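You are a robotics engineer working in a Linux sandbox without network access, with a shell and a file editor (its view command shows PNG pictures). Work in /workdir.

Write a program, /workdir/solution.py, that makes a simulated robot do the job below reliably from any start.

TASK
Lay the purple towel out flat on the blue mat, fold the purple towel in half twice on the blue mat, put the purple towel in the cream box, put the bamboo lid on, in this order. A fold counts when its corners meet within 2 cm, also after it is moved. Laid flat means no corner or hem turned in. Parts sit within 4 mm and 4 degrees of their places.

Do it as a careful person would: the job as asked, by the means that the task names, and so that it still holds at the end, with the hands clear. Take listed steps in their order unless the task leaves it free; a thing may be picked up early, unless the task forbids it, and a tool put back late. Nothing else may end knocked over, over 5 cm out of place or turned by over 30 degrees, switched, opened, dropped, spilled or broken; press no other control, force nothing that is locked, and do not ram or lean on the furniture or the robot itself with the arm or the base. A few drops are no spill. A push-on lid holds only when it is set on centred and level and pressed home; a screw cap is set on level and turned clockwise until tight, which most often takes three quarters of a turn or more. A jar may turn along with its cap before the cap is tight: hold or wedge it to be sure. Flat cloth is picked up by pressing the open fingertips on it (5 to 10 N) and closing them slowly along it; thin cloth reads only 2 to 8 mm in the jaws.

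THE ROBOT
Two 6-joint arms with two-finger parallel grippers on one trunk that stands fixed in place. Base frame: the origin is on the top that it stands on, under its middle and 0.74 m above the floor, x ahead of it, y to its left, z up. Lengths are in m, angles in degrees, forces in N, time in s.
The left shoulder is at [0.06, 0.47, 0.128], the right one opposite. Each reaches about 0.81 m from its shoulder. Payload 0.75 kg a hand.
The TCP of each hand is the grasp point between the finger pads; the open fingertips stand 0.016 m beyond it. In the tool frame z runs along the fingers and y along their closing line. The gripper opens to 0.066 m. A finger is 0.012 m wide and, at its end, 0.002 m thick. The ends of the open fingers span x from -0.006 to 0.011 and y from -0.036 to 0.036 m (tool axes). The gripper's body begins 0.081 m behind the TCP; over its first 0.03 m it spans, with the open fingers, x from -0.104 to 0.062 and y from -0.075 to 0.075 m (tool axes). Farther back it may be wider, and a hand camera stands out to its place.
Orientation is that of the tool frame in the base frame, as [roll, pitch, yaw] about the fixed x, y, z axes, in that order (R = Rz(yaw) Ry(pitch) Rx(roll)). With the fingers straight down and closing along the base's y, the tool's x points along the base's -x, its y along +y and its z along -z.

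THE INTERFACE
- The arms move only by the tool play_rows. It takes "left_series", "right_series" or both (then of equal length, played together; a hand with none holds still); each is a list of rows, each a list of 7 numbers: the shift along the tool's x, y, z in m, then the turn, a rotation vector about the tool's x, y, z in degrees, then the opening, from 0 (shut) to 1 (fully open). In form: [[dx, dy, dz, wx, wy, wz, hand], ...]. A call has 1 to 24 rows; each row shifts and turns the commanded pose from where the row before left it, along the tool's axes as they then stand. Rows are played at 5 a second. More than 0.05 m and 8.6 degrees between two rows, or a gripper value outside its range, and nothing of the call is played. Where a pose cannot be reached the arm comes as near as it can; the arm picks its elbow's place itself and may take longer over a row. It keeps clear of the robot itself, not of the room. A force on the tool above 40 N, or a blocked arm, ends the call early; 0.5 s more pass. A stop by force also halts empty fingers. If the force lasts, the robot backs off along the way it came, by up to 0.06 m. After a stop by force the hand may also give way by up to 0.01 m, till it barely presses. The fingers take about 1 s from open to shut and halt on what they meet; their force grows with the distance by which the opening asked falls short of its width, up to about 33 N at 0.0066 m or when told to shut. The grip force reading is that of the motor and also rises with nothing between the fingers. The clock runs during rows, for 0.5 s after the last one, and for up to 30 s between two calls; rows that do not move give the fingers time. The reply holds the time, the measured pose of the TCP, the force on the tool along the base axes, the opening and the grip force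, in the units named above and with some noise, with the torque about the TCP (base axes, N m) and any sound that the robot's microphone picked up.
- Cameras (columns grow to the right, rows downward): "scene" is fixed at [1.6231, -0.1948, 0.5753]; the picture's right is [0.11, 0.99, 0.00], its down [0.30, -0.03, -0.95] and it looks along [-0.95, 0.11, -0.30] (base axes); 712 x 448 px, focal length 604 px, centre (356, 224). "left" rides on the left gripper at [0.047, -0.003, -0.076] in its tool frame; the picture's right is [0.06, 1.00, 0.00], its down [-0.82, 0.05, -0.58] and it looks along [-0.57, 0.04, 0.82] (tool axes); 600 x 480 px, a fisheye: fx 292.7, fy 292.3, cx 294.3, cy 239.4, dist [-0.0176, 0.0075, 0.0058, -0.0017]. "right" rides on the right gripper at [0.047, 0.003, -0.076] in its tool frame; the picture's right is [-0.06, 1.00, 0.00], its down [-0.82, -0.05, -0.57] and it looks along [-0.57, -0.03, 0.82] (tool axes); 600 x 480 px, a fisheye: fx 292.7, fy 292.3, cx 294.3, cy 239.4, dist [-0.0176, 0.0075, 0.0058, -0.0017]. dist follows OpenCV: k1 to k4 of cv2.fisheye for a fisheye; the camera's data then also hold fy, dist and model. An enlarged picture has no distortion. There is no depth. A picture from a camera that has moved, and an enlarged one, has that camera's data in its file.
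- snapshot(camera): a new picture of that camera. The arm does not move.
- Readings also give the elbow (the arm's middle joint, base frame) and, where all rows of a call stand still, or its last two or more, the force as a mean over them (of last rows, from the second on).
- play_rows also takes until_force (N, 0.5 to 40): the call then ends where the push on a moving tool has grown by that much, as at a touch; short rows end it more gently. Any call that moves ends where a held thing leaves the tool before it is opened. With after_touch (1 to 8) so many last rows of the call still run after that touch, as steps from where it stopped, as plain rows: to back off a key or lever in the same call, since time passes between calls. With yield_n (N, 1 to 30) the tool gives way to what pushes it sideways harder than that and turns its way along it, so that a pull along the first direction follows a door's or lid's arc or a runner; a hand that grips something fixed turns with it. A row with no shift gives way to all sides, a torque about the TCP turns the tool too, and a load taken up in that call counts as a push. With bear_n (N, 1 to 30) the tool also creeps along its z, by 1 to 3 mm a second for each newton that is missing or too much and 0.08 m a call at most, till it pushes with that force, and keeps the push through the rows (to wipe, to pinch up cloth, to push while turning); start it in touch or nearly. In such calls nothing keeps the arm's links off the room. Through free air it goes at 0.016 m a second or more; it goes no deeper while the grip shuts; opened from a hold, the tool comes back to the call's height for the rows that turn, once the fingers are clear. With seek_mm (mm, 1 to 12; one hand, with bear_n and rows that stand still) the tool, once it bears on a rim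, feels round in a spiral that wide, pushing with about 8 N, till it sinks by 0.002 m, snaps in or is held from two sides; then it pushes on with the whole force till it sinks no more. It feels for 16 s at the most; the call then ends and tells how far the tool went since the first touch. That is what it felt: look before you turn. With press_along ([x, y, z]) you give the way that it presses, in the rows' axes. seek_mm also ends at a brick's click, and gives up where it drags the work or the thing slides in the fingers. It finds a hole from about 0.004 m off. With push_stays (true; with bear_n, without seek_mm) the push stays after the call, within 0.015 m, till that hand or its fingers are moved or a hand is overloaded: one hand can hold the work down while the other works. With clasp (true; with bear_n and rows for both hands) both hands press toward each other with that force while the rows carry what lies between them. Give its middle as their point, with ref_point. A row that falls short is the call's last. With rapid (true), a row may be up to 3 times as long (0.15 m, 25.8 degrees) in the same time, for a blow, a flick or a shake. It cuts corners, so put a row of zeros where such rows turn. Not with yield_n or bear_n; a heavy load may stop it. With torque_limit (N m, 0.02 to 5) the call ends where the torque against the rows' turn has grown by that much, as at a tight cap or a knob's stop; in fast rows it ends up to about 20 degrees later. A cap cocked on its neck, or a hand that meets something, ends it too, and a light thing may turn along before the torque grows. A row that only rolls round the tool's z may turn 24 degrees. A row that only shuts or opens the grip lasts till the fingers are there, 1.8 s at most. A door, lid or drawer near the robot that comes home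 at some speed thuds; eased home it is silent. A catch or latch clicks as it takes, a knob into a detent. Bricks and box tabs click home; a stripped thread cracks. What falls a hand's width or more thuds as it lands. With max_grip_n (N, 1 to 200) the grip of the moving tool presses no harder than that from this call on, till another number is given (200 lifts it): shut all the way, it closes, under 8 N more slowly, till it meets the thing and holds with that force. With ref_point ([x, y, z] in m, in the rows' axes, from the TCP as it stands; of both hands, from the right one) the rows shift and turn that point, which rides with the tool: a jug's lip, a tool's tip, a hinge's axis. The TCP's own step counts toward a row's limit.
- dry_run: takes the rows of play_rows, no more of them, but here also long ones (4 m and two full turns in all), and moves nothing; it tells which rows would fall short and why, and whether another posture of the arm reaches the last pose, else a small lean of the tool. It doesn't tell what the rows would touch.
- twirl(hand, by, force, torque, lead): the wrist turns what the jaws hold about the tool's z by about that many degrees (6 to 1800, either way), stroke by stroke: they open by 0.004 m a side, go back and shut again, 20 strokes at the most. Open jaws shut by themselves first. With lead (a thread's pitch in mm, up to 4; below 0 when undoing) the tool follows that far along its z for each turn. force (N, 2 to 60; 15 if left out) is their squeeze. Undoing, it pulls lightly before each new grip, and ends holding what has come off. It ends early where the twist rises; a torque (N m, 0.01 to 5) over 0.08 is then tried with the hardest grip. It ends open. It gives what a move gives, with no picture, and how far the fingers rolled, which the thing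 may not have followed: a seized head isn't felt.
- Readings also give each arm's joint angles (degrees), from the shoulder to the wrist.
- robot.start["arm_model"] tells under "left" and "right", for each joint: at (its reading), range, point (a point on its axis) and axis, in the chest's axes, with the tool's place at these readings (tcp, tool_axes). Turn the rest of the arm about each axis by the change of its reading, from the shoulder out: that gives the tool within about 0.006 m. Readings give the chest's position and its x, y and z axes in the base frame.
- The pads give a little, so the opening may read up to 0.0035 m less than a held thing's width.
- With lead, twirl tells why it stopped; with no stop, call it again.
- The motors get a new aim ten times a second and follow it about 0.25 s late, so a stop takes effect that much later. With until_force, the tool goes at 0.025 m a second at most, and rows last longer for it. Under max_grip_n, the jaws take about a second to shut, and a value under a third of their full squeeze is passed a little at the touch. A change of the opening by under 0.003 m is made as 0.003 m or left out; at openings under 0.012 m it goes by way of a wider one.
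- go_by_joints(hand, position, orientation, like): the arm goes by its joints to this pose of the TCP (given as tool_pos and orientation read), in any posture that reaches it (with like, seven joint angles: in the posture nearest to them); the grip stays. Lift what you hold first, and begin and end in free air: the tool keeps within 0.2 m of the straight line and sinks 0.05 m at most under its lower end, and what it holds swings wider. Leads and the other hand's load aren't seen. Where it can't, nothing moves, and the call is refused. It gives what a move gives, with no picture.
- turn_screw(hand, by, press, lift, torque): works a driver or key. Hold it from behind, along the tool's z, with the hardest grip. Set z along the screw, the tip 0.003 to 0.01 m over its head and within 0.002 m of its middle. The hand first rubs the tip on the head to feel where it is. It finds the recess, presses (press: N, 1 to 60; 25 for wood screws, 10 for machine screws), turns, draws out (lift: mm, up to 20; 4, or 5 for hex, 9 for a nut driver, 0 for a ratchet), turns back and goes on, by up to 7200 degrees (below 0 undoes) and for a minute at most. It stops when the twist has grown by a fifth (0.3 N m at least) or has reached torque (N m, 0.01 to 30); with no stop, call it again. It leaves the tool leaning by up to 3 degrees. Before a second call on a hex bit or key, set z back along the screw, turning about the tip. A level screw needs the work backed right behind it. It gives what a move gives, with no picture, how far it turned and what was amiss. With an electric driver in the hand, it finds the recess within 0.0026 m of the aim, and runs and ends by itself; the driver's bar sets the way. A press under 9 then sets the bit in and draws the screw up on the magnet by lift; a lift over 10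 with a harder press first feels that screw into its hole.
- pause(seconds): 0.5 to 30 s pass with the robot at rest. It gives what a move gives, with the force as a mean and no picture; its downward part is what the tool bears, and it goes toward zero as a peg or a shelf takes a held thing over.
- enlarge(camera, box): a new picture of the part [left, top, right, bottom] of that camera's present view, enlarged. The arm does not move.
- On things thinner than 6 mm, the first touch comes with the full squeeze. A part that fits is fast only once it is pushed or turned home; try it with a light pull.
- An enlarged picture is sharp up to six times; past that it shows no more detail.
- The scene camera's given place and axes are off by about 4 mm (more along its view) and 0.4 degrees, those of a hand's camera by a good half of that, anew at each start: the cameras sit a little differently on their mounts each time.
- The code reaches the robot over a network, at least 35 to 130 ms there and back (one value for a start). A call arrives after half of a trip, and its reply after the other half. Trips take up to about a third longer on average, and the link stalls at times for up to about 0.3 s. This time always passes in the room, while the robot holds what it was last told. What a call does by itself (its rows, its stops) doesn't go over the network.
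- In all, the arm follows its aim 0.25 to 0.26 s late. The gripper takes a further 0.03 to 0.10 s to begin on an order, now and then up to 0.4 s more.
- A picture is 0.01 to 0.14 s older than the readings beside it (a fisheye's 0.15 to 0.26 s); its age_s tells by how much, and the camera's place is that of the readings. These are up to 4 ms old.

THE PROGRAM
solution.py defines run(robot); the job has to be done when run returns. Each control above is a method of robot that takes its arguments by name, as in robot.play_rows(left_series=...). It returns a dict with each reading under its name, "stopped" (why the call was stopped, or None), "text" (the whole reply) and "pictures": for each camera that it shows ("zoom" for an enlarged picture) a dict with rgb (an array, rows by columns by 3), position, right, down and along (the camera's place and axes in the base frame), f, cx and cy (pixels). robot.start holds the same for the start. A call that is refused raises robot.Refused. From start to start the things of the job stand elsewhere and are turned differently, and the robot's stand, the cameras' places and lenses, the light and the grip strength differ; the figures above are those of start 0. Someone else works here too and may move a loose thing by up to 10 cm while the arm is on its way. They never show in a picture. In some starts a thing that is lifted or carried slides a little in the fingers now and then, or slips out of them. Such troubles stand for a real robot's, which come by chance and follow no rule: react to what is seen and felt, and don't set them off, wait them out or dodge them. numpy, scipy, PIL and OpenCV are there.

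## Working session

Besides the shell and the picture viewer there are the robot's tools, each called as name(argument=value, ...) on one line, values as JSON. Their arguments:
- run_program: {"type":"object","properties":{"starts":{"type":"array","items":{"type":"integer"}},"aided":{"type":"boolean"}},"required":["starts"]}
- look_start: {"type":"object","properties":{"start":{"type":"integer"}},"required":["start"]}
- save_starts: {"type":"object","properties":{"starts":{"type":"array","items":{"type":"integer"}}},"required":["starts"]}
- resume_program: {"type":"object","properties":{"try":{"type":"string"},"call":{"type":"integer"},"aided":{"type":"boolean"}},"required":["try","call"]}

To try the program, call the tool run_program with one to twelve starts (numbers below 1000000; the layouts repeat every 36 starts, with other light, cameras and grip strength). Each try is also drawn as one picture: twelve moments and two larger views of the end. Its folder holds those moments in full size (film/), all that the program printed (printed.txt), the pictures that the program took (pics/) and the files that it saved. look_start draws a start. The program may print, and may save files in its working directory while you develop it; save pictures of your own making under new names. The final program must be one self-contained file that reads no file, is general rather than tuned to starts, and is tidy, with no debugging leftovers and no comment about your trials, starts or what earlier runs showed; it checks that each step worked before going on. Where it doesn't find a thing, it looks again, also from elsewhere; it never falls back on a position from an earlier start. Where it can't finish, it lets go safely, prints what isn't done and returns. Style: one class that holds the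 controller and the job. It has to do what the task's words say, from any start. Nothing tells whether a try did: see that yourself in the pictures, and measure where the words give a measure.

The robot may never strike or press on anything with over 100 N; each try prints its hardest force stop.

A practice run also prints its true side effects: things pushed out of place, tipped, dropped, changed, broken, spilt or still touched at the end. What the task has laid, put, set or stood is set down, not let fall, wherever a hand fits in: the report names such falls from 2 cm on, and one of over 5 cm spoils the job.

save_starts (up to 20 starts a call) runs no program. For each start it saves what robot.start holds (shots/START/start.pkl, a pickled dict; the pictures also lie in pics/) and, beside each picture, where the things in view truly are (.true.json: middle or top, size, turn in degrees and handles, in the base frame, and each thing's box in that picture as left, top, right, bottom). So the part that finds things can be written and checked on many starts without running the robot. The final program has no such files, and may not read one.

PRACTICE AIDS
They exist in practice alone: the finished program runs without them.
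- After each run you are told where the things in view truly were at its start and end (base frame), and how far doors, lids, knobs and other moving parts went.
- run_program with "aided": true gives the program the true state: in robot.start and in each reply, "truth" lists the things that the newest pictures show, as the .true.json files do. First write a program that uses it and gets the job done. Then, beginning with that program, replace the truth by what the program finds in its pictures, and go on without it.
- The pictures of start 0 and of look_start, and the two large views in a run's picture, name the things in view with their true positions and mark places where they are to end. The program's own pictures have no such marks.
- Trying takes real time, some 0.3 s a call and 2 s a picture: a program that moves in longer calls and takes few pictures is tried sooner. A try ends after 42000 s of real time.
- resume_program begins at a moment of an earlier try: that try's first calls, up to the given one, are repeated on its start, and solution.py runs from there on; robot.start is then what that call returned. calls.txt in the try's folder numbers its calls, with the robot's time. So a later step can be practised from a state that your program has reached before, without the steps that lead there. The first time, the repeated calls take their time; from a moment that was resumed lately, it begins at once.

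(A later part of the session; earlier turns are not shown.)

```bash
cd /workdir; cat dev/sight.py; cat dev/devjob.py; cat dev/mk.sh
```

```text
# ---------------------------------------------------------------- the table from above

def from_above(view, image, height=0.0, stride=1):
    """The image laid on a level plane, in the cells of PLAN."""
    cells = PLAN[::stride, ::stride]
    return sample(image, project(view, np.dstack([cells, np.full(cells.shape[:2], height)])))


def in_sight(view):
    """The pixels that show neither the robot nor the lens's dark rim."""
    dark = ~lit(view, 0.48) & (np.hypot(view.red, view.blue) < 0.16) | ~lit(view, 0.2)
    return ~morph(morph(dark, cv2.MORPH_OPEN, 7), cv2.MORPH_DILATE, 9)


def warmth(view):
    return np.clip(view.red - view.blue, -0.04, 0.4)


def match_rectangle(plan, half, weights, where, near):
    """The best place of a rectangle in a coarse plan, as (x, y, yaw) and a score; the yaw lies near the given one.

    The weights count the plan's mean in the rectangle's middle, just inside it and just outside it."""
    span = np.arange(-np.hypot(*half) - 0.02, np.hypot(*half) + 0.02, 2 * CELL)
    span = np.concatenate([-span[span > CELL][::-1], [0], span[span > CELL]])
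    offsets = np.stack(np.meshgrid(span, span, indexing="ij"), -1)
    best = (-np.inf, None)
    for yaw in near + np.arange(-48, 49, 3.0):
        depth = (half - np.abs(offsets @ turn(yaw)[:2, :2])).min(-1)
        zones = depth > 0.04, (depth > 0) & (depth < 0.014), (depth < 0) & (depth > -0.014)
        kernel = sum(weight * zone / zone.sum() for weight, zone in zip(weights, zones))
        score = np.where(where[::2, ::2], cv2.filter2D(plan, -1, kernel, borderType=cv2.BORDER_CONSTANT), -np.inf)
        cell = np.unravel_index(score.argmax(), score.shape)
        if score[cell] > best[0]:
            best = (score[cell], np.array([*PLAN[::2, ::2][cell], yaw]))
    return best[1], best[0]


def fit_rectangle(view, image, half, pose, spread, searches, least):
    """Fit a rectangle's pose to where the image falls off outward; also gives each side's share of hits."""
    along = np.linspace(-0.88, 0.88, 32)
    ones = np.ones_like(along)
    points = np.concatenate([np.stack(pair, -1) for pair in ((ones, along), (-ones, along), (along, ones), (along, -ones))]) * half
    normals = np.repeat([[1, 0], [-1, 0], [0, 1], [0, -1]], len(along), axis=0)
    visible, guess = in_sight(view), np.array(pose, float)
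    for search in searches:
        offsets = np.linspace(-search, search, 41)
        axes = axes_of(pose)
        pixels = project(view, pose[:3] + (points[:, None] + normals[:, None] * offsets[:, None]) @ axes[:, :2].T)
        way = unit(pixels[:, -1:] - pixels[:, :1])
        fall = (sample(image, pixels - way) - sample(image, pixels + way)) * (sample(visible, pixels) > 0.99)
        peak = fall.argmax(1)[:, None]
        near = np.linalg.norm(pixels - np.take_along_axis(pixels, peak[..., None], 1), axis=-1) < 3
        weight = np.maximum(fall - 0.6 * fall.max(1, keepdims=True), 0) * near
        found = (fall.max(1) > least) & (peak[:, 0] % 40 > 0)
        if found.sum() < 15:
            return pose, np.zeros(4)
        ray = rays(view, (pixels * weight[..., None]).sum(1)[found] / weight.sum(1)[found, None])

        def misses(trial):
            axes = axes_of(trial)
            sheet = unit(np.cross(trial[:3] + points[found] @ axes[:, :2].T - view.at, normals[found, ::-1] @ axes[:, :2].T))
            return (sheet * ray).sum(1) * view.focal[0]

        def cost(trial, width):
            miss = misses(trial) / width
            return np.concatenate([np.sign(miss) * np.sqrt(np.log1p(miss**2)), (trial - guess) / spread])

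        for width in (4.0, 1.0):
            pose = least_squares(cost, pose, args=(width,), x_scale=spread, max_nfev=20, ftol=1e-4).x
    found[found] = np.abs(misses(pose)) < 1.5
    return pose, found.reshape(4, -1).mean(1)


def outline_of(views, height):
    """The towel's outline as evenly spaced points, with a flag on those that border on unseen ground."""
    towel, clear = np.zeros((2, *PLAN.shape[:2]), bool)
    for view in views:
        steep = np.linalg.norm(PLAN - view.at[:2], axis=-1) < 1.5 * (view.at[2] - height)
        mask = towel_mask(view)
        towel |= steep & (from_above(view, mask, height) > 0.5)
        clear |= steep & (from_above(view, in_sight(view) & ~mask, height) > 0.5)
    towel = morph(morph(towel & ~clear, cv2.MORPH_CLOSE, 3), cv2.MORPH_OPEN, 2)
    contours = cv2.findContours(towel.astype(np.uint8), cv2.RETR_EXTERNAL, cv2.CHAIN_APPROX_NONE)[0]
    contour = max(contours, key=cv2.contourArea, default=np.zeros((1, 1, 2), int))
    if cv2.contourArea(contour) * CELL**2 < 0.0008:
        return None
    columns, rows = contour[:, 0].T
    unseen = morph(morph(~towel & ~clear, cv2.MORPH_OPEN, 5), cv2.MORPH_DILATE, 7)[rows, columns]
    points = gaussian_filter1d(PLAN[rows, columns], 1.0, axis=0, mode="wrap")
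    way = np.cumsum(np.linalg.norm(points - np.roll(points, 1, axis=0), axis=1))
    even = np.stack([np.interp(np.arange(way[0], way[-1], CELL), way, values) for values in (*points.T, unseen)], -1)
    return SimpleNamespace(points=even[:, :2], unseen=even[:, 2] > 0, area=cv2.contourArea(contour) * CELL**2)


def corners_of(outline):
    """The outline's corners, each with its two sides and a flaw that is under 1 for a flat, square one."""
    points, count = outline.points, len(outline.points)
    back, ahead = unit(np.roll(points, 13, axis=0) - points), unit(np.roll(points, -13, axis=0) - points)
    turning = back[:, 1] * ahead[:, 0] - back[:, 0] * ahead[:, 1]
    sharpness = np.where(turning * turning.sum() > 0, (back * ahead).sum(1), -1)
    corners = []
    for index in np.nonzero((sharpness > -0.65) & (sharpness == maximum_filter1d(sharpness, 21, mode="wrap")))[0]:
        arms = [(index + way * np.arange(4, 26)) % count for way in (-1, 1)]
        middles = np.array([points[arm].mean(0) for arm in arms])
        sides = np.array([np.linalg.svd(points[arm] - middle)[2][0] for arm, middle in zip(arms, middles)])
        sides *= np.sign(((middles - points[index]) * sides).sum(1))[:, None]
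        normals = sides[:, ::-1] * [-1, 1]
        meet = np.linalg.lstsq(normals, (normals * middles).sum(1), rcond=None)[0]
        bend = max(np.abs((points[arm] - middle) @ normal).max() for arm, middle, normal in zip(arms, middles, normals))
        blunt = np.linalg.norm(points - meet, axis=1).min()
        flaw = max(abs(sides[0] @ sides[1]) / 0.3, bend / 0.0035, blunt / 0.007)
        if not outline.unseen[(index + np.arange(-8, 9)) % count].any():
            corners.append(SimpleNamespace(at=meet if flaw < 1.2 else points[index], sides=sides, flaw=flaw,
                                           inward=unit(back[index] + ahead[index]), sharpness=sharpness[index]))
    return corners


def creases_of(view, height):
    """Places and directions on the towel where its shading changes sharply, as at an edge that lies on it."""
    light = cv2.GaussianBlur(view.light, (0, 0), 1.0)
    marks = edges(light, morph(towel_mask(view), cv2.MORPH_ERODE, 9), 0.018)
    spots, ahead = (on_level(view, marks[:, :2] + step * marks[:, [3, 2]] * [-1, 1], height) for step in (0, 1))
    return np.hstack([spots, unit(ahead - spots)])


def depths_in_towel(towel, spots):
    return np.array([cv2.pointPolygonTest(towel.points.astype(np.float32), spot.tolist(), True) for spot in spots])


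def quad_of(outline):
    """The outline's extreme points (near right, near left, far left, far right) and the sides between them."""
    angle = wrap(cv2.minAreaRect(outline.points.astype(np.float32))[2], 90)
    quad = np.array([outline.points[(outline.points @ heading(angle + way)).argmax()] for way in (225, 135, 45, -45)])
    return quad, np.linalg.norm(np.roll(quad, -1, axis=0) - quad, axis=1)


def lies_flat(towel):
    quad, sides = quad_of(towel)
    corners = [corner.at for corner in corners_of(towel) if corner.flaw < 1.2]
    return (len(corners) == 4 and cKDTree(corners).query(quad)[0].max() < 0.01 and len(towel.creases) < 60
            and (np.abs(sides - FLAT * 2) < 0.011).all() and towel.area > 0.985 * FLAT[0] * FLAT[1])


def has_size(towel, size, slack):
    return (np.abs(quad_of(towel)[1] - size * 2) < slack).all() and towel.area > 0.9 * size[0] * size[1]


def top_edge(view, corner, inward, aside, height):
    """How far inward of a corner the top layer's edge lies, at some distance aside from it.

    That edge is the innermost sharp step from dark to bright, or else the outline."""
    depth, spread = np.arange(-0.02, 0.06, 0.0005), np.linspace(-0.012, 0.012, 25)[:, None]
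    steps = []
    for slant in np.linspace(-0.3, 0.3, 9):
        spots = corner + aside + spread[..., None] * unit(aside) + (depth + slant * spread)[..., None] * inward
        pixels = project(view, np.dstack([spots, np.full(spots.shape[:2], height)]))
        light = sample(view.light, pixels).mean(0)
        steps.append(gaussian_filter1d(light, 2, order=1) - gaussian_filter1d(median_filter(np.gradient(light), 25), 2))
    step = np.max(steps, axis=0)
    outline = depth[np.argmax(sample(towel_mask(view), pixels).mean(0) > 0.5)]
    found = (step == maximum_filter1d(step, 9)) & (step > EDGE_STEP) & (depth < outline + 0.045)
    return np.max(depth[found], initial=outline)


def corner_gap(view, corner, ways, height):
    """The way from the top layer's corner to the farthest corner that shows under it, along the short and long side."""
    outline = outline_of([view], height)
    if outline is None or np.linalg.norm(outline.points - corner, axis=1).min() > 0.02:
        raise Setback("the towel is not where it was")
    top = [top_edge(view, corner, ways[0], 0.035 * ways[1], height), top_edge(view, corner, ways[1], 0.022 * ways[0], height)]
    points = (outline.points - corner) @ ways.T - CELL
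    points = points[np.linalg.norm(points, axis=1) < 0.035]
    return max((top - points[(points @ slope).argmin()] for slope in ((1, 0.4), (0.4, 1))), key=np.linalg.norm)


def shift_between(old, new, spot):
    """How far the outline around a spot lies from where it was seen before; None if it is not the same."""
    seen = new.points[~new.unseen & (np.linalg.norm(new.points - spot, axis=1) < 0.06)]
    if len(seen) < 12:
        return None
    tree, shift = cKDTree(old.points), np.zeros(2)
    for _ in range(30):
        gaps, nearest = tree.query(seen - shift)
        shift += np.average(seen - shift - old.points[nearest], axis=0, weights=1 / (gaps + 0.003))
    return shift if np.linalg.norm(shift) < 0.025 and np.median(gaps) < 0.006 else None


def corner_near(view, expected, height):
    """The towel's corner that the view shows by the expected place; that place if it shows none."""
    outline = outline_of([view], height)
    found = [corner.at for corner in (corners_of(outline) if outline else []) if np.linalg.norm(corner.at - expected) < 0.035]
    return min(found, key=lambda at: np.linalg.norm(at - expected), default=expected)


def runs_on(towel, corner, way):
    """Whether a corner's side goes on as a crease where it meets other cloth, and so lies on top of it."""
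    side, steps = corner.sides[(corner.sides @ way).argmax()], np.arange(0, 0.2, 0.004)
    entry = steps[np.argmax(depths_in_towel(towel, corner.at + steps[:, None] * side) > 0.009)]
    ahead, aside = ((towel.creases[:, :2] - corner.at) @ axis for axis in (side, across(side)))
    return np.sum((np.abs(ahead - entry - 0.005) < 0.015) & (np.abs(aside) < 0.012) & (np.abs(towel.creases[:, 2:] @ side) > 0.96)) > 5


def upper_edge(towel):
    """The left and right end of the long edge that lies on top of a towel doubled along its diagonal, or None.

    It runs from a square corner on the near side to one of the tips, more often the right one."""
    found = []
    for right, left in combinations(sorted(corners_of(towel), key=lambda corner: corner.at[1]), 2):
        along, length = unit(right.at - left.at), np.linalg.norm(right.at - left.at)
        ends = (left, along), (right, -along)
        if 0.25 < abs(along[0]) < 0.76 and 0.28 < length < 0.425 and (towel.points.mean(0) - left.at) @ across(along) > 0:
            flaws = [min(end.flaw, 2) if (end.sides @ way).max() > 0.93 else 2 for end, way in ends]
            mirrored = int(along[0] < 0)
            on_top = flaws[mirrored] < 1.2 and runs_on(towel, *ends[mirrored])
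            if on_top or not mirrored:
                found.append((sum(flaws) + 10 * abs(length - FLAT[0]) + mirrored - 3 * on_top, (left.at, right.at)))
    return min(found, key=lambda edge: edge[0], default=(0, None))[1]


def outer_edge(towel, way):
    """The left and right end of an open towel's far (way 1) or near (-1) edge; None unless it is a long one."""
    quad = quad_of(towel)[0]
    squares = [corner.at for corner in corners_of(towel) if corner.flaw < 1.2]
    left, right = (next((at for at in squares if np.linalg.norm(at - end) < 0.01), end) for end in quad[[2, 3] if way > 0 else [1, 0]])
    return (left, right) if 0.325 < np.linalg.norm(right - left) < 0.425 else None


def hanging_length(view, top):
    """How far the towel hangs below a point, as the scene camera sees it."""
    side, z = np.meshgrid(np.arange(-0.2, 0.2, CELL), np.arange(0, top[2], CELL))
    plane = np.dstack([top[:2] + side[..., None] * across(unit(top[:2] - view.at[:2])), z])
    mask = morph(sample(towel_mask(view, 0.28), project(view, plane)) > 0.5, cv2.MORPH_CLOSE, 5)
    count, labels, stats, _ = cv2.connectedComponentsWithStats(mask.astype(np.uint8))
    if count < 2:
        raise Setback("the towel does not hang from the hand")
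    return np.clip(top[2] - z[labels == 1 + stats[1:, 4].argmax()].min() + 0.018, 0.24, 0.44)


def depth_in(pose, points):
    """How far points lie inside the outline of the box or the lid; negative outside it."""
    return (CASE_HALF - np.abs((points - pose[:2]) @ turn(pose[3])[:2, :2])).min(-1)


def left_wall(box):
    return box[:2] + CASE_HALF * [[1, 1], [-1, 1]] @ turn(box[3])[:2, :2].T


def fit_box(view, guess, slant=0.5):
    """The rim's pose: first by the walls' colour, then by the bright rim around the opening."""
    spread = np.array([0.01, 0.01, 0.005, 3, slant, slant])
    pose, _ = fit_rectangle(view, warmth(view), CASE_HALF - 0.002, guess, spread, (0.015, 0.006), 0.02)
    return fit_rectangle(view, -view.light, OPENING_HALF, pose, spread / 2, (0.005, 0.003), 0.03)


def fit_lid(view, guess):
    spread = np.array([0.01, 0.01, 0.01, 3, 3, 3])
    return fit_rectangle(view, view.red - view.blue, CASE_HALF, guess, spread, (0.02, 0.008, 0.004), 0.02)


import os, sys, time, pickle, re, traceback
np.set_printoptions(precision=4, suppress=True, linewidth=220)
START = int(re.search(r'start(\d+)', os.getcwd()).group(1))
LOG = open('log.txt', 'w', buffering=1)
def say(*a): print(*a, file=LOG)
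_print = print
def print(*a, **k):
    _print(*a, **k)
    if 'file' not in k: _print('PRINT', *a, file=LOG)
def r3(a, n=3): return np.round(np.asarray(a, float), n).tolist()
CAP = 640
class Spy:
    def __init__(s, robot, n=0):
        s._r = robot; s.start = robot.start; s.Refused = robot.Refused; s.n = n; s.truth = robot.start.get('truth'); s.calls = []; s.t = robot.start.get('t', 0); s.known = {}; s.lidlog = False
    def __getattr__(s, name):
        def f(**k):
            t = time.time()
            if s.t > CAP: raise KeyboardInterrupt('cap')
            try: r = getattr(s._r, name)(**k)
            except s.Refused as e:
                say('REFUSED', name, e); raise
            s.n += 1; s.t = r.get('t', s.t)
            if r.get('truth'):
                s.truth = r['truth']
                for th in r['truth']: s.known[th['name']] = th
            s.calls.append((name, k, {a: b for a, b in r.items() if a not in ('pictures', 'text')} | {'offsets': dict(s.job.offsets)}))
            if name == 'play_rows' and s.lidlog:
                say('      lid', *[(t['centre'], t['yaw'], t['tilt']) for t in r.get('truth') or [] if t['name'] in ('bamboo lid', 'cream box') and 'centre' in t])
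            if name == 'play_rows':
                hs = [h for h in HANDS if h + '_series' in k]
                say(f'    #{s.n} t{r["t"]} w{time.time()-t:.0f} n{len(k[hs[0]+"_series"])}', *[f"|{h[0]} {r[h+'_tool_pos']} {r[h+'_orientation']} F{r[h+'_contact_force']} o{r[h+'_opening']} g{r[h+'_finger_force']}" for h in hs], (r['stopped'] or '')[:90],
                    *[l[:200] for l in r['text'].split('\n') if 'reach' in l or 'sound' in l or 'hear' in l])
            return r
        return f
class Dev(TowelJob):
    def __init__(s, robot, n=0):
        super().__init__(Spy(robot, n)); s.views = []; s.notes = []; s.robot.job = s
    def err(s, h): return error_model(h, *read_pose(s.reading, h)) @ s.offsets[h]
    def tw(s):
        t = s.robot.known.get('purple towel')
        return '' if t is None else f"corners {r3(t['own_corners'])} open {t.get('lies_open')}"
    def picture(s, camera):
        v = super().picture(camera)
        if camera == 'scene':
            say(f'    #{s.robot.n} scene v{len(s.views)}'); s.keep('scene', v)
        return v
    def look(s, hand, *a, **k):
        t = time.process_time()
        v = super().look(hand, *a, **k)
        say(f'    #{s.robot.n} look', hand, f'v{len(s.views)}', v.exact, (s.err(hand)[:3] * 1000).round(1), np.degrees(s.err(hand)[3:]).round(1), 'th', r3(np.degrees(s.offsets[hand][:6]),1), r3(s.offsets[hand][6:]*1000,0), 'pose', s.pose(hand).round(3), f'cpu {time.process_time()-t:.1f}')
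        s.keep(hand, v); return v
    def keep(s, name, v):
        s.views.append(dict(name=name, call=s.robot.n, step=getattr(s, '_step', ''), rgb=v.rgb, at=v.at.copy(), axes=v.axes, focal=v.focal, centre=v.centre, fisheye=v.fisheye, cast=s.cast.get(name, (0, 0)), truth=s.robot.truth,
                            poses={h: s.pose(h) for h in HANDS}, mat=None if s.mat is None else s.mat.copy(), box=s.box, reading={a: b for a, b in s.reading.items() if a not in ('pictures', 'text')}, error={h: s.err(h) for h in HANDS}, offsets=dict(s.offsets)))
    def state(s): return {k: v for k, v in vars(s).items() if k not in ('robot', 'views', 'reading', 'notes', 'box_seen')}
    def progress(s, towel, *a):
        r = super().progress(towel, *a)
        quad, sides = quad_of(towel)
        say('  PROGRESS', a, '->', r, 'quad', r3(quad), 'sides', r3(sides), 'area', round(towel.area, 4), 'unseen', int(towel.unseen.sum()), 'creases', len(towel.creases), 'flaws', r3([c.flaw for c in corners_of(towel)], 1))
        say('  TRUTH', s.tw())
        s.notes.append(('towel', s.robot.n, len(s.views), towel, r))
        return r
    def corners_meet(s, towel, indices, folds, *a):
        s.notes.append(('meet', s.robot.n, len(s.views), towel, (indices, folds)))
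        r = super().corners_meet(towel, indices, folds, *a); say('  MEET', r, folds, 'sides', r3(quad_of(towel)[1]), s.overreach, s.tw()); return r
    def box_moved(s):
        r = super().box_moved(); say('  MOVED?', r, [(t['centre'], t['yaw']) for n, t in s.robot.known.items() if n == 'cream box']); return r
    def save(s): pickle.dump((s.views, s.robot.calls), open('log.pkl', 'wb')); pickle.dump(s.notes, open('notes.pkl', 'wb'))
def _logged(name):
    def f(s, *a, **k):
        say(f'STEP {name} at #{s.robot.n} t{s.robot.t} v{len(s.views)}')
        os.makedirs('states', exist_ok=True); pickle.dump((s.state(), a), open(f'states/{s.robot.n}_{name}.pkl', 'wb'))
        before, s._step = getattr(s, '_step', ''), name
        s.robot.lidlog |= name == 'grip_knob'
        try: return getattr(TowelJob, name)(s, *a, **k)
        except Setback as e:
            say(f'SETBACK in {name}: {e}'); raise
        finally:
            s._step = before
            if name in ('find_box', 'put_lid_on', 'grip_knob', 'work_in'):
                say('  BOX', r3(s.box, 4) if s.box is not None else None, 'lid', r3(s.lid, 4) if s.lid is not None else None, [(n, {k: v for k, v in t.items() if k in ('centre', 'middle', 'turn', 'turn_deg', 'yaw', 'tilt')}) for n, t in s.robot.known.items() if n in ('cream box', 'bamboo lid')])
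            if name == 'put_in_box': say('  INBOX', s.tw())
            if name in ('spread', 'fold_across', 'fold_along', 'put_in_box', 'put_lid_on'): s.save()
    return f
for _n in 'find_mat find_box survey make_room spread shake_out hang_by_tip take_tail lay_by_diagonal lay_out fold_across fold_along put_in_box scoop release_stack put_lid_on grip_knob work_in put_lid_back recover'.split():
    if hasattr(TowelJob, _n): setattr(Dev, _n, _logged(_n))
_fit_rectangle = fit_rectangle
def fit_rectangle(view, image, half, pose, *a):
    p, h = _fit_rectangle(view, image, half, pose, *a); say('      fit', r3(p[:3], 4), r3(p[3:], 2), r3(h, 2)); return p, h
_corner_gap = corner_gap
def corner_gap(*a):
    r = _corner_gap(*a); say('  GAP', r3(r * 1000, 1), round(1000 * np.linalg.norm(r), 1)); return r
def run(robot):
    j = Dev(robot)
    try: experiment(j)
    except (Exception, KeyboardInterrupt):
        traceback.print_exc(limit=-3); traceback.print_exc(file=LOG)
    say('END', j.robot.t); j.save()
def experiment(j): j.run()
#!/bin/bash
# mk.sh clean | dev [extra]
cd /workdir
if [ "$1" = clean ]; then cat dev/core.py dev/sight.py dev/job.py > solution.py; else cat dev/core.py dev/sight.py dev/job.py dev/devjob.py $2 > solution.py; fi
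python -m py_compile solution.py && python -m pyflakes solution.py 2>/dev/null | head
```

```bash
cd /workdir; ls runs/077_start48; grep -n "STEP put_lid_on" runs/077_start48/log.txt | head -3; awk '/STEP put_lid_on/{f=1} f' runs/077_start48/log.txt | cut -c1-260 | head -120
```

```text
calls.txt
film
film.png
log.pkl
log.txt
notes.pkl
pics
printed.txt
solution.py
states
182:STEP put_lid_on at #157 t212.4 v48
STEP put_lid_on at #157 t212.4 v48
STEP find_box at #157 t212.4 v48
    #158 t216.5 w9 n14 |r [0.2575, -0.2471, 0.3181] [-178.5, -2.6, -179.4] F[-0.9, -1.0, -3.9] o0.0661 g0.0 
    #160 look right v48 True [ 2.8 -1.1  1.3] [ 0.4 -1.4 -1. ] th [0.3, 0.2, -0.2, -0.7, -1.2, 1.1] [-2.0, -5.0, 1.0] pose [ 0.26  -0.248  0.304 -0.399 -1.255 -1.046] cpu 0.2
      fit [0.2742, -0.2491, 0.0474] [-0.49, -0.43, -0.1] [0.69, 1.0, 0.84, 1.0]
      fit [0.2735, -0.2492, 0.0534] [-0.43, -0.43, -0.12] [1.0, 1.0, 1.0, 1.0]
    #161 scene v49
  BOX [0.2735, -0.2492, 0.0534, -0.4278, -0.4277, -0.1161] lid None [('cream box', {'centre': [0.269, -0.245, 0.028], 'yaw': 90.0, 'tilt': 0}), ('bamboo lid', {'centre': [0.334, -0.474, 0.017], 'yaw': 90.0, 'tilt': 0})]
    #162 t220.9 w4 n7 |r [0.2711, -0.2456, 0.1263] [179.5, -0.3, -179.9] F[-0.4, 1.6, 3.9] o0.0661 g0.3 
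    #164 look right v50 True [ 2.8 -1.1  1.3] [ 0.5 -1.3 -0.6] th [0.3, 0.2, -0.2, -0.7, -1.2, 1.1] [-2.0, -4.0, 1.0] pose [ 0.274 -0.247  0.111 -0.479  1.038  0.955] cpu 0.2
      fit [0.2794, -0.2478, 0.0514] [-1.89, -2.19, -1.32] [0.0, 1.0, 0.41, 0.56]
      fit [0.2745, -0.2487, 0.0545] [-0.9, -0.64, -0.59] [0.0, 1.0, 0.47, 0.56]
    #165 t224.9 w7 n10 |r [0.3061, -0.4707, 0.2783] [179.7, -1.9, -179.0] F[-5.6, 1.5, -4.4] o0.0661 g0.0 
    #167 look right v51 False [ 3.7 -5.7  1.4] [-0.7 -1.3 -0.9] th [0.3, 0.2, -0.2, -0.7, -1.2, 1.1] [-2.0, -4.0, 1.0] pose [ 0.31  -0.477  0.264  0.053 -0.554 -0.435] cpu 0.0
      fit [0.3371, -0.4789, 0.0127] [-0.31, -0.15, 0.03] [1.0, 1.0, 1.0, 1.0]
STEP grip_knob at #167 t226.0 v52
      lid ([0.269, -0.245, 0.028], 90.0, 0) ([0.334, -0.474, 0.017], 90.0, 0)
    #168 t228.9 w5 n7 |r [0.3356, -0.4745, 0.0885] [179.2, -0.4, -179.6] F[0.7, 0.7, 2.3] o0.0661 g0.0 
    #170 look right v52 False [ 3.8 -5.4  1.3] [-0.7 -1.2 -0.5] th [0.3, 0.2, -0.2, -0.7, -1.2, 1.1] [-2.0, -4.0, 1.0] pose [ 0.339 -0.48   0.073 -0.197  0.83   0.142] cpu 0.0
      fit [0.3373, -0.4785, 0.0121] [-0.31, -0.11, -0.01] [0.0, 1.0, 0.62, 0.62]
      lid ([0.269, -0.245, 0.028], 90.0, 0) ([0.334, -0.474, 0.017], 90.0, 0)
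    #171 t231.2 w1 n2 |r [0.3329, -0.4745, 0.0343] [179.3, -1.5, 179.9] F[0.6, -1.8, 2.9] o0.0661 g0.0 
      lid ([0.269, -0.245, 0.028], 90.0, 0) ([0.334, -0.475, 0.017], 90.0, 0)
    #172 t232.5 w4 n1 |r [0.3327, -0.4744, 0.0324] [179.3, -1.7, 179.9] F[2.3, -1.7, 6.8] o0.023 g20.2 
  BOX [0.2745, -0.2487, 0.0545, -0.8966, -0.6406, -0.5857] lid None [('cream box', {'centre': [0.269, -0.245, 0.028], 'yaw': 90.0, 'tilt': 0}), ('bamboo lid', {'centre': [0.334, -0.475, 0.017], 'yaw': 90.0, 'tilt': 0})]
      lid ([0.269, -0.244, 0.028], 90.0, 0) ([0.317, -0.445, 0.017], 91.0, 0)
    #173 t234.4 w9 n9 |r [0.3008, -0.3639, 0.1168] [-179.8, -2.2, -179.6] F[-2.2, -1.9, -0.4] o0.0 g14.0 stopped in row 7 (right hand): the held thing left the tool; the commanded pose is now the
SETBACK in put_lid_on: the load slipped out of the fingers
  BOX [0.2745, -0.2487, 0.0545, -0.8966, -0.6406, -0.5857] lid [0.3373, -0.4785, 0.0121, -0.3073, -0.1119, -0.0101] [('cream box', {'centre': [0.269, -0.244, 0.028], 'yaw': 90.0, 'tilt': 0}), ('bamboo lid', {'centre': [0.317, -0.445, 0.017], 'yaw': 91.0, 'tilt
PRINT Trying again: the load slipped out of the fingers.
STEP recover at #173 t234.4 v53
      lid ([0.269, -0.244, 0.028], 90.0, 0) ([0.317, -0.445, 0.017], 91.0, 0)
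    #174 t236.2 w5 n6 |r [0.2801, -0.3577, 0.2488] [179.5, -2.0, -159.7] F[0.4, 0.5, -4.6] o0.0658 g0.2 
      lid ([0.269, -0.244, 0.028], 90.0, 0) ([0.317, -0.445, 0.017], 91.0, 0)
    #175 t237.8 w4 n5 |r [0.2744, -0.3627, 0.3316] [179.8, -0.9, -177.8] F[-4.8, -2.2, -6.8] o0.0658 g0.1 
    #177 look right v53 False [ 3.7 -3.1  1.5] [-0.  -1.4 -1.1] th [0.3, 0.2, -0.2, -0.7, -1.2, 1.1] [-2.0, -4.0, 1.0] pose [ 0.278 -0.366  0.317  1.14   0.61   0.132] cpu 0.1
      lid ([0.269, -0.244, 0.028], 90.0, 0) ([0.317, -0.445, 0.017], 91.0, 0)
    #178 t241.2 w4 n4 |r [0.2965, -0.3965, 0.3307] [179.6, -1.5, -179.9] F[-5.4, -1.1, -5.0] o0.0658 g0.0 
    #180 look right v54 False [ 3.8 -3.9  1.4] [-0.3 -1.4 -1.1] th [0.3, 0.2, -0.2, -0.7, -1.2, 1.1] [-2.0, -4.0, 1.0] pose [ 0.3   -0.4    0.316 -0.966 -0.109  0.126] cpu 0.1
      fit [0.3274, -0.4128, 0.0638] [0.32, 0.01, -0.61] [0.81, 0.0, 0.0, 0.16]
      lid ([0.269, -0.244, 0.028], 90.0, 0) ([0.317, -0.445, 0.017], 91.0, 0)
    #181 t244.4 w3 n3 |r [0.301, -0.3962, 0.3298] [179.8, -1.5, -179.0] F[-6.1, -1.1, -5.8] o0.0658 g0.0 
    #183 look right v55 False [ 3.8 -3.9  1.4] [-0.3 -1.4 -1.1] th [0.3, 0.2, -0.2, -0.7, -1.2, 1.1] [-2.0, -4.0, 1.0] pose [ 0.305 -0.4    0.315 -0.059 -0.111 -0.102] cpu 0.0
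      fit [0.3279, -0.4124, 0.0635] [0.27, 0.47, -0.37] [0.81, 0.0, 0.0, 0.12]
      lid ([0.269, -0.244, 0.028], 90.0, 0) ([0.317, -0.445, 0.017], 91.0, 0)
    #184 t248.1 w5 n6 |r [0.3096, -0.2571, 0.3322] [-179.7, -1.2, -178.9] F[-3.5, -3.5, -5.3] o0.0658 g0.1 
    #186 look right v56 False [ 3.  -1.6  1.2] [ 0.3 -1.4 -1.1] th [0.3, 0.2, -0.2, -0.7, -1.2, 1.1] [-2.0, -4.0, 1.0] pose [ 0.313 -0.259  0.317  0.037  0.189 -0.015] cpu 0.1
      lid ([0.269, -0.244, 0.028], 90.0, 0) ([0.317, -0.445, 0.017], 91.0, 0)
    #187 t251.9 w5 n6 |r [0.303, -0.3947, 0.3268] [179.7, -1.3, -178.8] F[5.6, 2.3, 4.7] o0.0658 g0.0 
    #189 look right v57 False [ 3.8 -3.9  1.4] [-0.3 -1.4 -1. ] th [0.3, 0.2, -0.2, -0.7, -1.2, 1.1] [-2.0, -4.0, 1.0] pose [ 0.307 -0.399  0.312  0.149  0.087 -0.001] cpu 0.1
      fit [0.3266, -0.4158, 0.0542] [0.35, 0.21, -0.5] [0.88, 0.0, 0.03, 0.12]
      lid ([0.269, -0.244, 0.028], 90.0, 0) ([0.317, -0.445, 0.017], 91.0, 0)
    #190 t255.0 w3 n3 |r [0.3001, -0.3955, 0.3283] [179.7, -1.4, -178.8] F[1.5, 1.3, 1.1] o0.0658 g0.1 
    #192 look right v58 False [ 3.8 -3.9  1.4] [-0.3 -1.4 -1.1] th [0.3, 0.2, -0.2, -0.7, -1.2, 1.1] [-2.0, -4.0, 1.0] pose [ 0.303 -0.4    0.314  0.041 -0.214 -0.007] cpu 0.0
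      fit [0.3279, -0.4129, 0.0637] [0.36, -0.14, -0.72] [0.88, 0.0, 0.0, 0.12]
PRINT Trying again: the box or the lid is not in sight.
STEP recover at #192 t256.1 v59
      lid ([0.269, -0.244, 0.028], 90.0, 0) ([0.317, -0.445, 0.017], 91.0, 0)
    #193 t258.6 w6 n5 |r [0.275, -0.3577, 0.2569] [179.4, -1.5, -160.0] F[5.4, 2.6, 3.0] o0.0658 g0.0 
      lid ([0.269, -0.244, 0.028], 90.0, 0) ([0.317, -0.445, 0.017], 91.0, 0)
    #194 t260.2 w5 n5 |r [0.2793, -0.3647, 0.33] [179.7, -1.3, -177.8] F[-4.5, -2.0, -5.7] o0.0658 g0.0 
    #196 look right v59 False [ 3.7 -3.2  1.4] [-0.1 -1.4 -1.1] th [0.3, 0.2, -0.2, -0.7, -1.2, 1.1] [-2.0, -4.0, 1.0] pose [ 0.283 -0.368  0.316  0.938  0.107  0.189] cpu 0.0
      lid ([0.269, -0.244, 0.028], 90.0, 0) ([0.317, -0.445, 0.017], 91.0, 0)
    #197 t263.3 w5 n3 |r [0.2966, -0.3969, 0.331] [179.9, -1.2, -179.5] F[-5.0, 0.5, -6.0] o0.0658 g0.1 
    #199 look right v60 False [ 3.8 -3.9  1.4] [-0.3 -1.4 -1.1] th [0.3, 0.2, -0.2, -0.7, -1.2, 1.1] [-2.0, -4.0, 1.0] pose [ 0.301 -0.401  0.317 -0.558  0.192 -0.179] cpu 0.0
      fit [0.3276, -0.4129, 0.0638] [0.46, -0.71, -0.92] [0.81, 0.0, 0.0, 0.06]
      lid ([0.269, -0.244, 0.028], 90.0, 0) ([0.317, -0.445, 0.017], 91.0, 0)
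    #200 t266.5 w4 n3 |r [0.2992, -0.3956, 0.3292] [179.8, -1.6, -179.0] F[-3.9, 0.3, -3.7] o0.0658 g0.0 
    #202 look right v61 False [ 3.8 -3.9  1.4] [-0.3 -1.4 -1.1] th [0.3, 0.2, -0.2, -0.7, -1.2, 1.1] [-2.0, -4.0, 1.0] pose [ 0.303 -0.4    0.315 -0.057 -0.11  -0.096] cpu 0.0
      fit [0.3293, -0.4098, 0.0721] [0.41, -0.66, -1.12] [0.81, 0.0, 0.03, 0.09]
      lid ([0.269, -0.244, 0.028], 90.0, 0) ([0.317, -0.445, 0.017], 91.0, 0)
    #203 t270.2 w5 n6 |r [0.3097, -0.2568, 0.3296] [-179.9, -1.5, -178.9] F[-5.9, -4.6, -6.9] o0.0658 g0.0 
    #205 look right v62 False [ 3.  -1.6  1.2] [ 0.3 -1.4 -1.1] th [0.3, 0.2, -0.2, -0.7, -1.2, 1.1] [-2.0, -4.0, 1.0] pose [ 0.313 -0.258  0.315 -0.062 -0.114  0.178] cpu 0.1
      lid ([0.269, -0.244, 0.028], 90.0, 0) ([0.317, -0.445, 0.017], 91.0, 0)
    #206 t274.0 w4 n6 |r [0.3018, -0.3923, 0.331] [179.8, -1.1, -179.1] F[5.3, 3.7, 4.8] o0.0658 g0.0 
    #208 look right v63 False [ 3.8 -3.9  1.4] [-0.3 -1.4 -1.1] th [0.3, 0.2, -0.2, -0.7, -1.2, 1.1] [-2.0, -4.0, 1.0] pose [ 0.305 -0.396  0.316 -0.158  0.193 -0.074] cpu 0.1
      fit [0.3282, -0.4115, 0.0633] [0.45, -0.9, -1.0] [0.84, 0.0, 0.0, 0.12]
      lid ([0.269, -0.244, 0.028], 90.0, 0) ([0.317, -0.445, 0.017], 91.0, 0)
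    #209 t277.2 w5 n3 |r [0.2996, -0.3972, 0.3289] [179.7, -1.2, -178.9] F[5.5, 3.0, 5.2] o0.0658 g0.0 
    #211 look right v64 False [ 3.8 -4.   1.4] [-0.3 -1.4 -1.1] th [0.3, 0.2, -0.2, -0.7, -1.2, 1.1] [-2.0, -4.0, 1.0] pose [ 0.303 -0.401  0.314  0.044  0.186 -0.003] cpu 0.1
      fit [0.3253, -0.4168, 0.0494] [0.17, 0.13, -0.0] [0.88, 0.0, 0.06, 0.09]
PRINT Trying again: the box or the lid is not in sight.
STEP recover at #211 t278.3 v65
      lid ([0.269, -0.244, 0.028], 90.0, 0) ([0.317, -0.445, 0.017], 91.0, 0)
    #212 t281.0 w5 n5 |r [0.2741, -0.3597, 0.2557] [179.5, -1.5, -159.6] F[5.2, 2.9, 3.4] o0.0658 g0.1 
      lid ([0.269, -0.244, 0.028], 90.0, 0) ([0.317, -0.445, 0.017], 91.0, 0)
    #213 t282.6 w3 n5 |r [0.2785, -0.3647, 0.3268] [179.8, -1.3, -177.8] F[-4.2, -1.4, -5.4] o0.0658 g0.2 
    #215 look right v65 False [ 3.7 -3.2  1.4] [-0.1 -1.4 -1.1] th [0.3, 0.2, -0.2, -0.7, -1.2, 1.1] [-2.0, -4.0, 1.0] pose [ 0.282 -0.368  0.312  1.146  0.111  0.085] cpu 0.0
      lid ([0.269, -0.244, 0.028], 90.0, 0) ([0.317, -0.445, 0.017], 91.0, 0)
    #216 t285.7 w3 n3 |r [0.2944, -0.3932, 0.3328] [179.5, -1.3, -179.9] F[-5.1, -0.3, -6.2] o0.0658 g0.0 
    #218 look right v66 False [ 3.8 -3.9  1.4] [-0.3 -1.4 -1.1] th [0.3, 0.2, -0.2, -0.7, -1.2, 1.1] [-2.0, -4.0, 1.0] pose [ 0.298 -0.397  0.318 -0.971  0.094  0.249] cpu 0.1
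      fit [0.327, -0.4115, 0.0635] [0.4, -0.26, -0.66] [0.81, 0.0, 0.0, 0.16]
      lid ([0.269, -0.244, 0.028], 90.0, 0) ([0.317, -0.445, 0.017], 91.0, 0)
    #219 t289.0 w4 n3 |r [0.3007, -0.3955, 0.3295] [179.7, -1.3, -179.0] F[-1.8, 0.2, 0.0] o0.0658 g0.2 
    #221 look right v67 False [ 3.8 -3.9  1.4] [-0.3 -1.4 -1.1] th [0.3, 0.2, -0.2, -0.7, -1.2, 1.1] [-2.0, -4.0, 1.0] pose [ 0.305 -0.399  0.315 -0.058  0.088  0.005] cpu 0.0
      fit [0.3278, -0.4114, 0.0632] [0.44, -0.22, -0.64] [0.78, 0.0, 0.0, 0.12]
      lid ([0.269, -0.244, 0.028], 90.0, 0) ([0.317, -0.445, 0.017], 91.0, 0)
    #222 t292.8 w5 n6 |r [0.3075, -0.259, 0.3292] [-179.7, -1.3, -179.0] F[-4.9, -5.2, -5.9] o0.0658 g0.0 
    #224 look right v68 False [ 3.  -1.6  1.2] [ 0.3 -1.4 -1.1] th [0.3, 0.2, -0.2, -0.7, -1.2, 1.1] [-2.0, -4.0, 1.0] pose [ 0.311 -0.26   0.315 -0.055  0.191 -0.016] cpu 0.1
      lid ([0.269, -0.244, 0.028], 90.0, 0) ([0.317, -0.445, 0.017], 91.0, 0)
    #225 t296.7 w6 n6 |r [0.3023, -0.3913, 0.3258] [180.0, -1.9, -178.9] F[6.5, 3.3, 5.0] o0.0658 g0.0 
    #227 look right v69 False [ 3.8 -3.9  1.3] [-0.3 -1.4 -1. ] th [0.3, 0.2, -0.2, -0.7, -1.2, 1.1] [-2.0, -4.0, 1.0] pose [ 0.306 -0.396  0.311  0.05  -0.505 -0.195] cpu 0.1
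      fit [0.3239, -0.4207, 0.0423] [0.27, 1.82, -0.11] [0.88, 0.0, 0.12, 0.09]
      lid ([0.269, -0.244, 0.028], 90.0, 0) ([0.317, -0.445, 0.017], 91.0, 0)
    #228 t300.1 w4 n3 |r [0.3007, -0.3975, 0.3291] [179.7, -1.4, -178.9] F[4.3, 2.6, 2.9] o0.0658 g0.0 
    #230 look right v70 False [ 3.8 -4.   1.4] [-0.3 -1.4 -1.1] th [0.3, 0.2, -0.2, -0.7, -1.2, 1.1] [-2.0, -4.0, 1.0] pose [ 0.304 -0.402  0.314  0.042 -0.015 -0.01 ] cpu 0.1
      fit [0.328, -0.4112, 0.063] [0.41, -0.72, -0.9] [0.81, 0.0, 0.0, 0.06]
PRINT Trying again: the box or the lid is not in sight.
STEP recover at #230 t301.2 v71
      lid ([0.269, -0.244, 0.028], 90.0, 0) ([0.317, -0.445, 0.017], 91.0, 0)
    #231 t303.9 w4 n5 |r [0.2763, -0.3617, 0.2573] [179.5, -1.3, -159.8] F[5.3, 1.8, 4.5] o0.0658 g0.0 
      lid ([0.269, -0.244, 0.028], 90.0, 0) ([0.317, -0.445, 0.017], 91.0, 0)
    #232 t305.5 w3 n5 |r [0.2777, -0.3623, 0.3255] [179.7, -1.5, -177.8] F[-4.4, -1.3, -6.5] o0.0658 g0.1 
    #234 look right v71 False [ 3.7 -3.1  1.4] [-0.1 -1.4 -1.1] th [0.3, 0.2, -0.2, -0.7, -1.2, 1.1] [-2.0, -4.0, 1.0] pose [ 0.281 -0.365  0.311  1.045 -0.092  0.191] cpu 0.1
      lid ([0.269, -0.244, 0.028], 90.0, 0) ([0.317, -0.445, 0.017], 91.0, 0)
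    #235 t308.7 w3 n3 |r [0.2961, -0.3955, 0.3305] [179.8, -1.3, -179.8] F[-5.5, 0.4, -5.8] o0.0658 g0.1 
    #237 look right v72 False [ 3.8 -3.9  1.4] [-0.3 -1.4 -1.1] th [0.3, 0.2, -0.2, -0.7, -1.2, 1.1] [-2.0, -4.0, 1.0] pose [ 0.3   -0.399  0.316 -0.859  0.093 -0.067] cpu 0.1
      fit [0.3274, -0.412, 0.0635] [0.24, -0.33, -0.74] [0.88, 0.0, 0.0, 0.09]
      lid ([0.269, -0.244, 0.028], 90.0, 0) ([0.317, -0.445, 0.017], 91.0, 0)
    #238 t311.9 w5 n3 |r [0.2997, -0.3966, 0.3304] [179.7, -1.4, -179.1] F[-4.8, -0.4, -4.7] o0.0658 g0.1 
```

```bash
cd /workdir; cat dev/tools.py; cat dev/sum.sh; head -30 runs/077_start48/calls.txt | cut -c1-250; ls runs/077_start48/pics | head -10; ls runs/077_start48/pics | wc -l
```

```text
exec(open('/workdir/dev/core.py').read())
exec('def sheet'+open('/workdir/dev/cam.py').read().split('def sheet')[1])
import pickle,glob,os,re,sys,time
np.set_printoptions(precision=4,suppress=True,linewidth=200)
def runs(n): return sorted(glob.glob(f'/workdir/runs/{int(n):03d}_*'),key=lambda s:int(re.search(r'start(\d+)',s).group(1)))
def load(d): return pickle.load(open(d+'/log.pkl','rb'))
def toview(e):
    pic=dict(rgb=e['rgb'],position=e['at'],right=e['axes'][:,0],down=e['axes'][:,1],along=e['axes'][:,2],f=e['focal'][0],fy=e['focal'][1],cx=e['centre'][0],cy=e['centre'][1])
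    if e['fisheye'] is not None: pic.update(model='fisheye',dist=e['fisheye'])
    return make_view(pic,e['cast'])
def label(im,t):
    im=np.ascontiguousarray(im); cv2.putText(im,str(t),(4,16),0,.55,(0,0,0),3); cv2.putText(im,str(t),(4,16),0,.55,(255,255,0),1); return im
def topv(v,x0=.08,x1=.6,y0=-.2,y1=.62,res=.0015,z=.003,img=None):
    X,Y=np.meshgrid(np.arange(x0,x1,res),np.arange(y0,y1,res),indexing='ij')
    return sample(v.rgb if img is None else img,project(v,np.stack([X,Y,0*X+z],-1))).astype(np.uint8)
def crop(v,c=(.33,.2,.15),half=.36,size=(400,300)):
    q=project(v,np.array(c)); s=half*v.focal[0]/np.linalg.norm(v.at-c)
    k=size[0]/(2*s); M=np.array([[k,0,size[0]/2-k*q[0]],[0,k,size[1]/2-k*q[1]]])
    return cv2.warpAffine(v.rgb,M,size,flags=cv2.INTER_CUBIC)
def tcorners(e):
    t=[t for t in (e['truth'] or []) if t['name']=='purple towel']
    return np.array(t[0]['own_corners']) if t else None
exec(open('/workdir/dev/sight.py').read())
def L(n,s): return load(f'/workdir/runs/{n:03d}_start{s}')
def tr(e,name):
    t=[t for t in (e['truth'] or []) if t['name']==name]
    return t[-1] if t else None
def show(V,idx,cols=3,size=None):
    sheet([label(V[i]['rgb'].copy() if size is None else cv2.resize(V[i]['rgb'],size,interpolation=cv2.INTER_AREA),f"{i} {V[i]['name']} {V[i].get('step','')}") for i in idx],cols)
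def draw(v,pose,half=CASE_HALF,im=None,col=(255,0,0)):
    im=v.rgb.copy() if im is None else im
    t=np.linspace(-1,1,33); o=np.ones_like(t)
    P=np.concatenate([np.stack(p,-1) for p in ((o,t),(-o,t),(t,o),(t,-o))])*half
    for q in project(v,pose[:3]+P@axes_of(pose)[:,:2].T): cv2.circle(im,(int(round(q[0])),int(round(q[1]))),1,col,-1)
    return im
#!/bin/bash
for d in /workdir/runs/$(printf %03d $1)_start${2:-*}; do echo "== $d"; grep -E "^STEP (hang|take_tail|lay|fold|put|shake|make_room)|SETBACK|PRINT|END|Error|Traceback|REFUSED" $d/log.txt | sed -E 's/STEP (\w+) at #([0-9]+) t([0-9]+).*/\1#\2/' | cut -c1-110 | tr '\n' ' '; echo; done
1 0.1 s snapshot
2 2.6 s play_rows
3 3.7 s pause
4 3.8 s snapshot
5 4.0 s snapshot
6 6.2 s play_rows
7 7.3 s pause
8 7.4 s snapshot
9 9.7 s play_rows
10 10.7 s pause
11 10.8 s snapshot
12 11.9 s snapshot
13 12.1 s snapshot
14 14.0 s play_rows
15 15.1 s pause
16 15.2 s snapshot
17 16.7 s play_rows
18 17.8 s pause
19 17.9 s snapshot
20 21.2 s play_rows
21 22.2 s pause
22 22.3 s snapshot
23 23.7 s play_rows
24 24.5 s play_rows
25 27.2 s play_rows
26 28.3 s play_rows
27 33.7 s play_rows
28 34.8 s pause
29 34.9 s snapshot
30 38.1 s play_rows
000_left.json
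000_left.png
000_right.json
000_right.png
000_scene.json
000_scene.png
001_scene.json
001_scene.png
004_left.json
004_left.png
172
```

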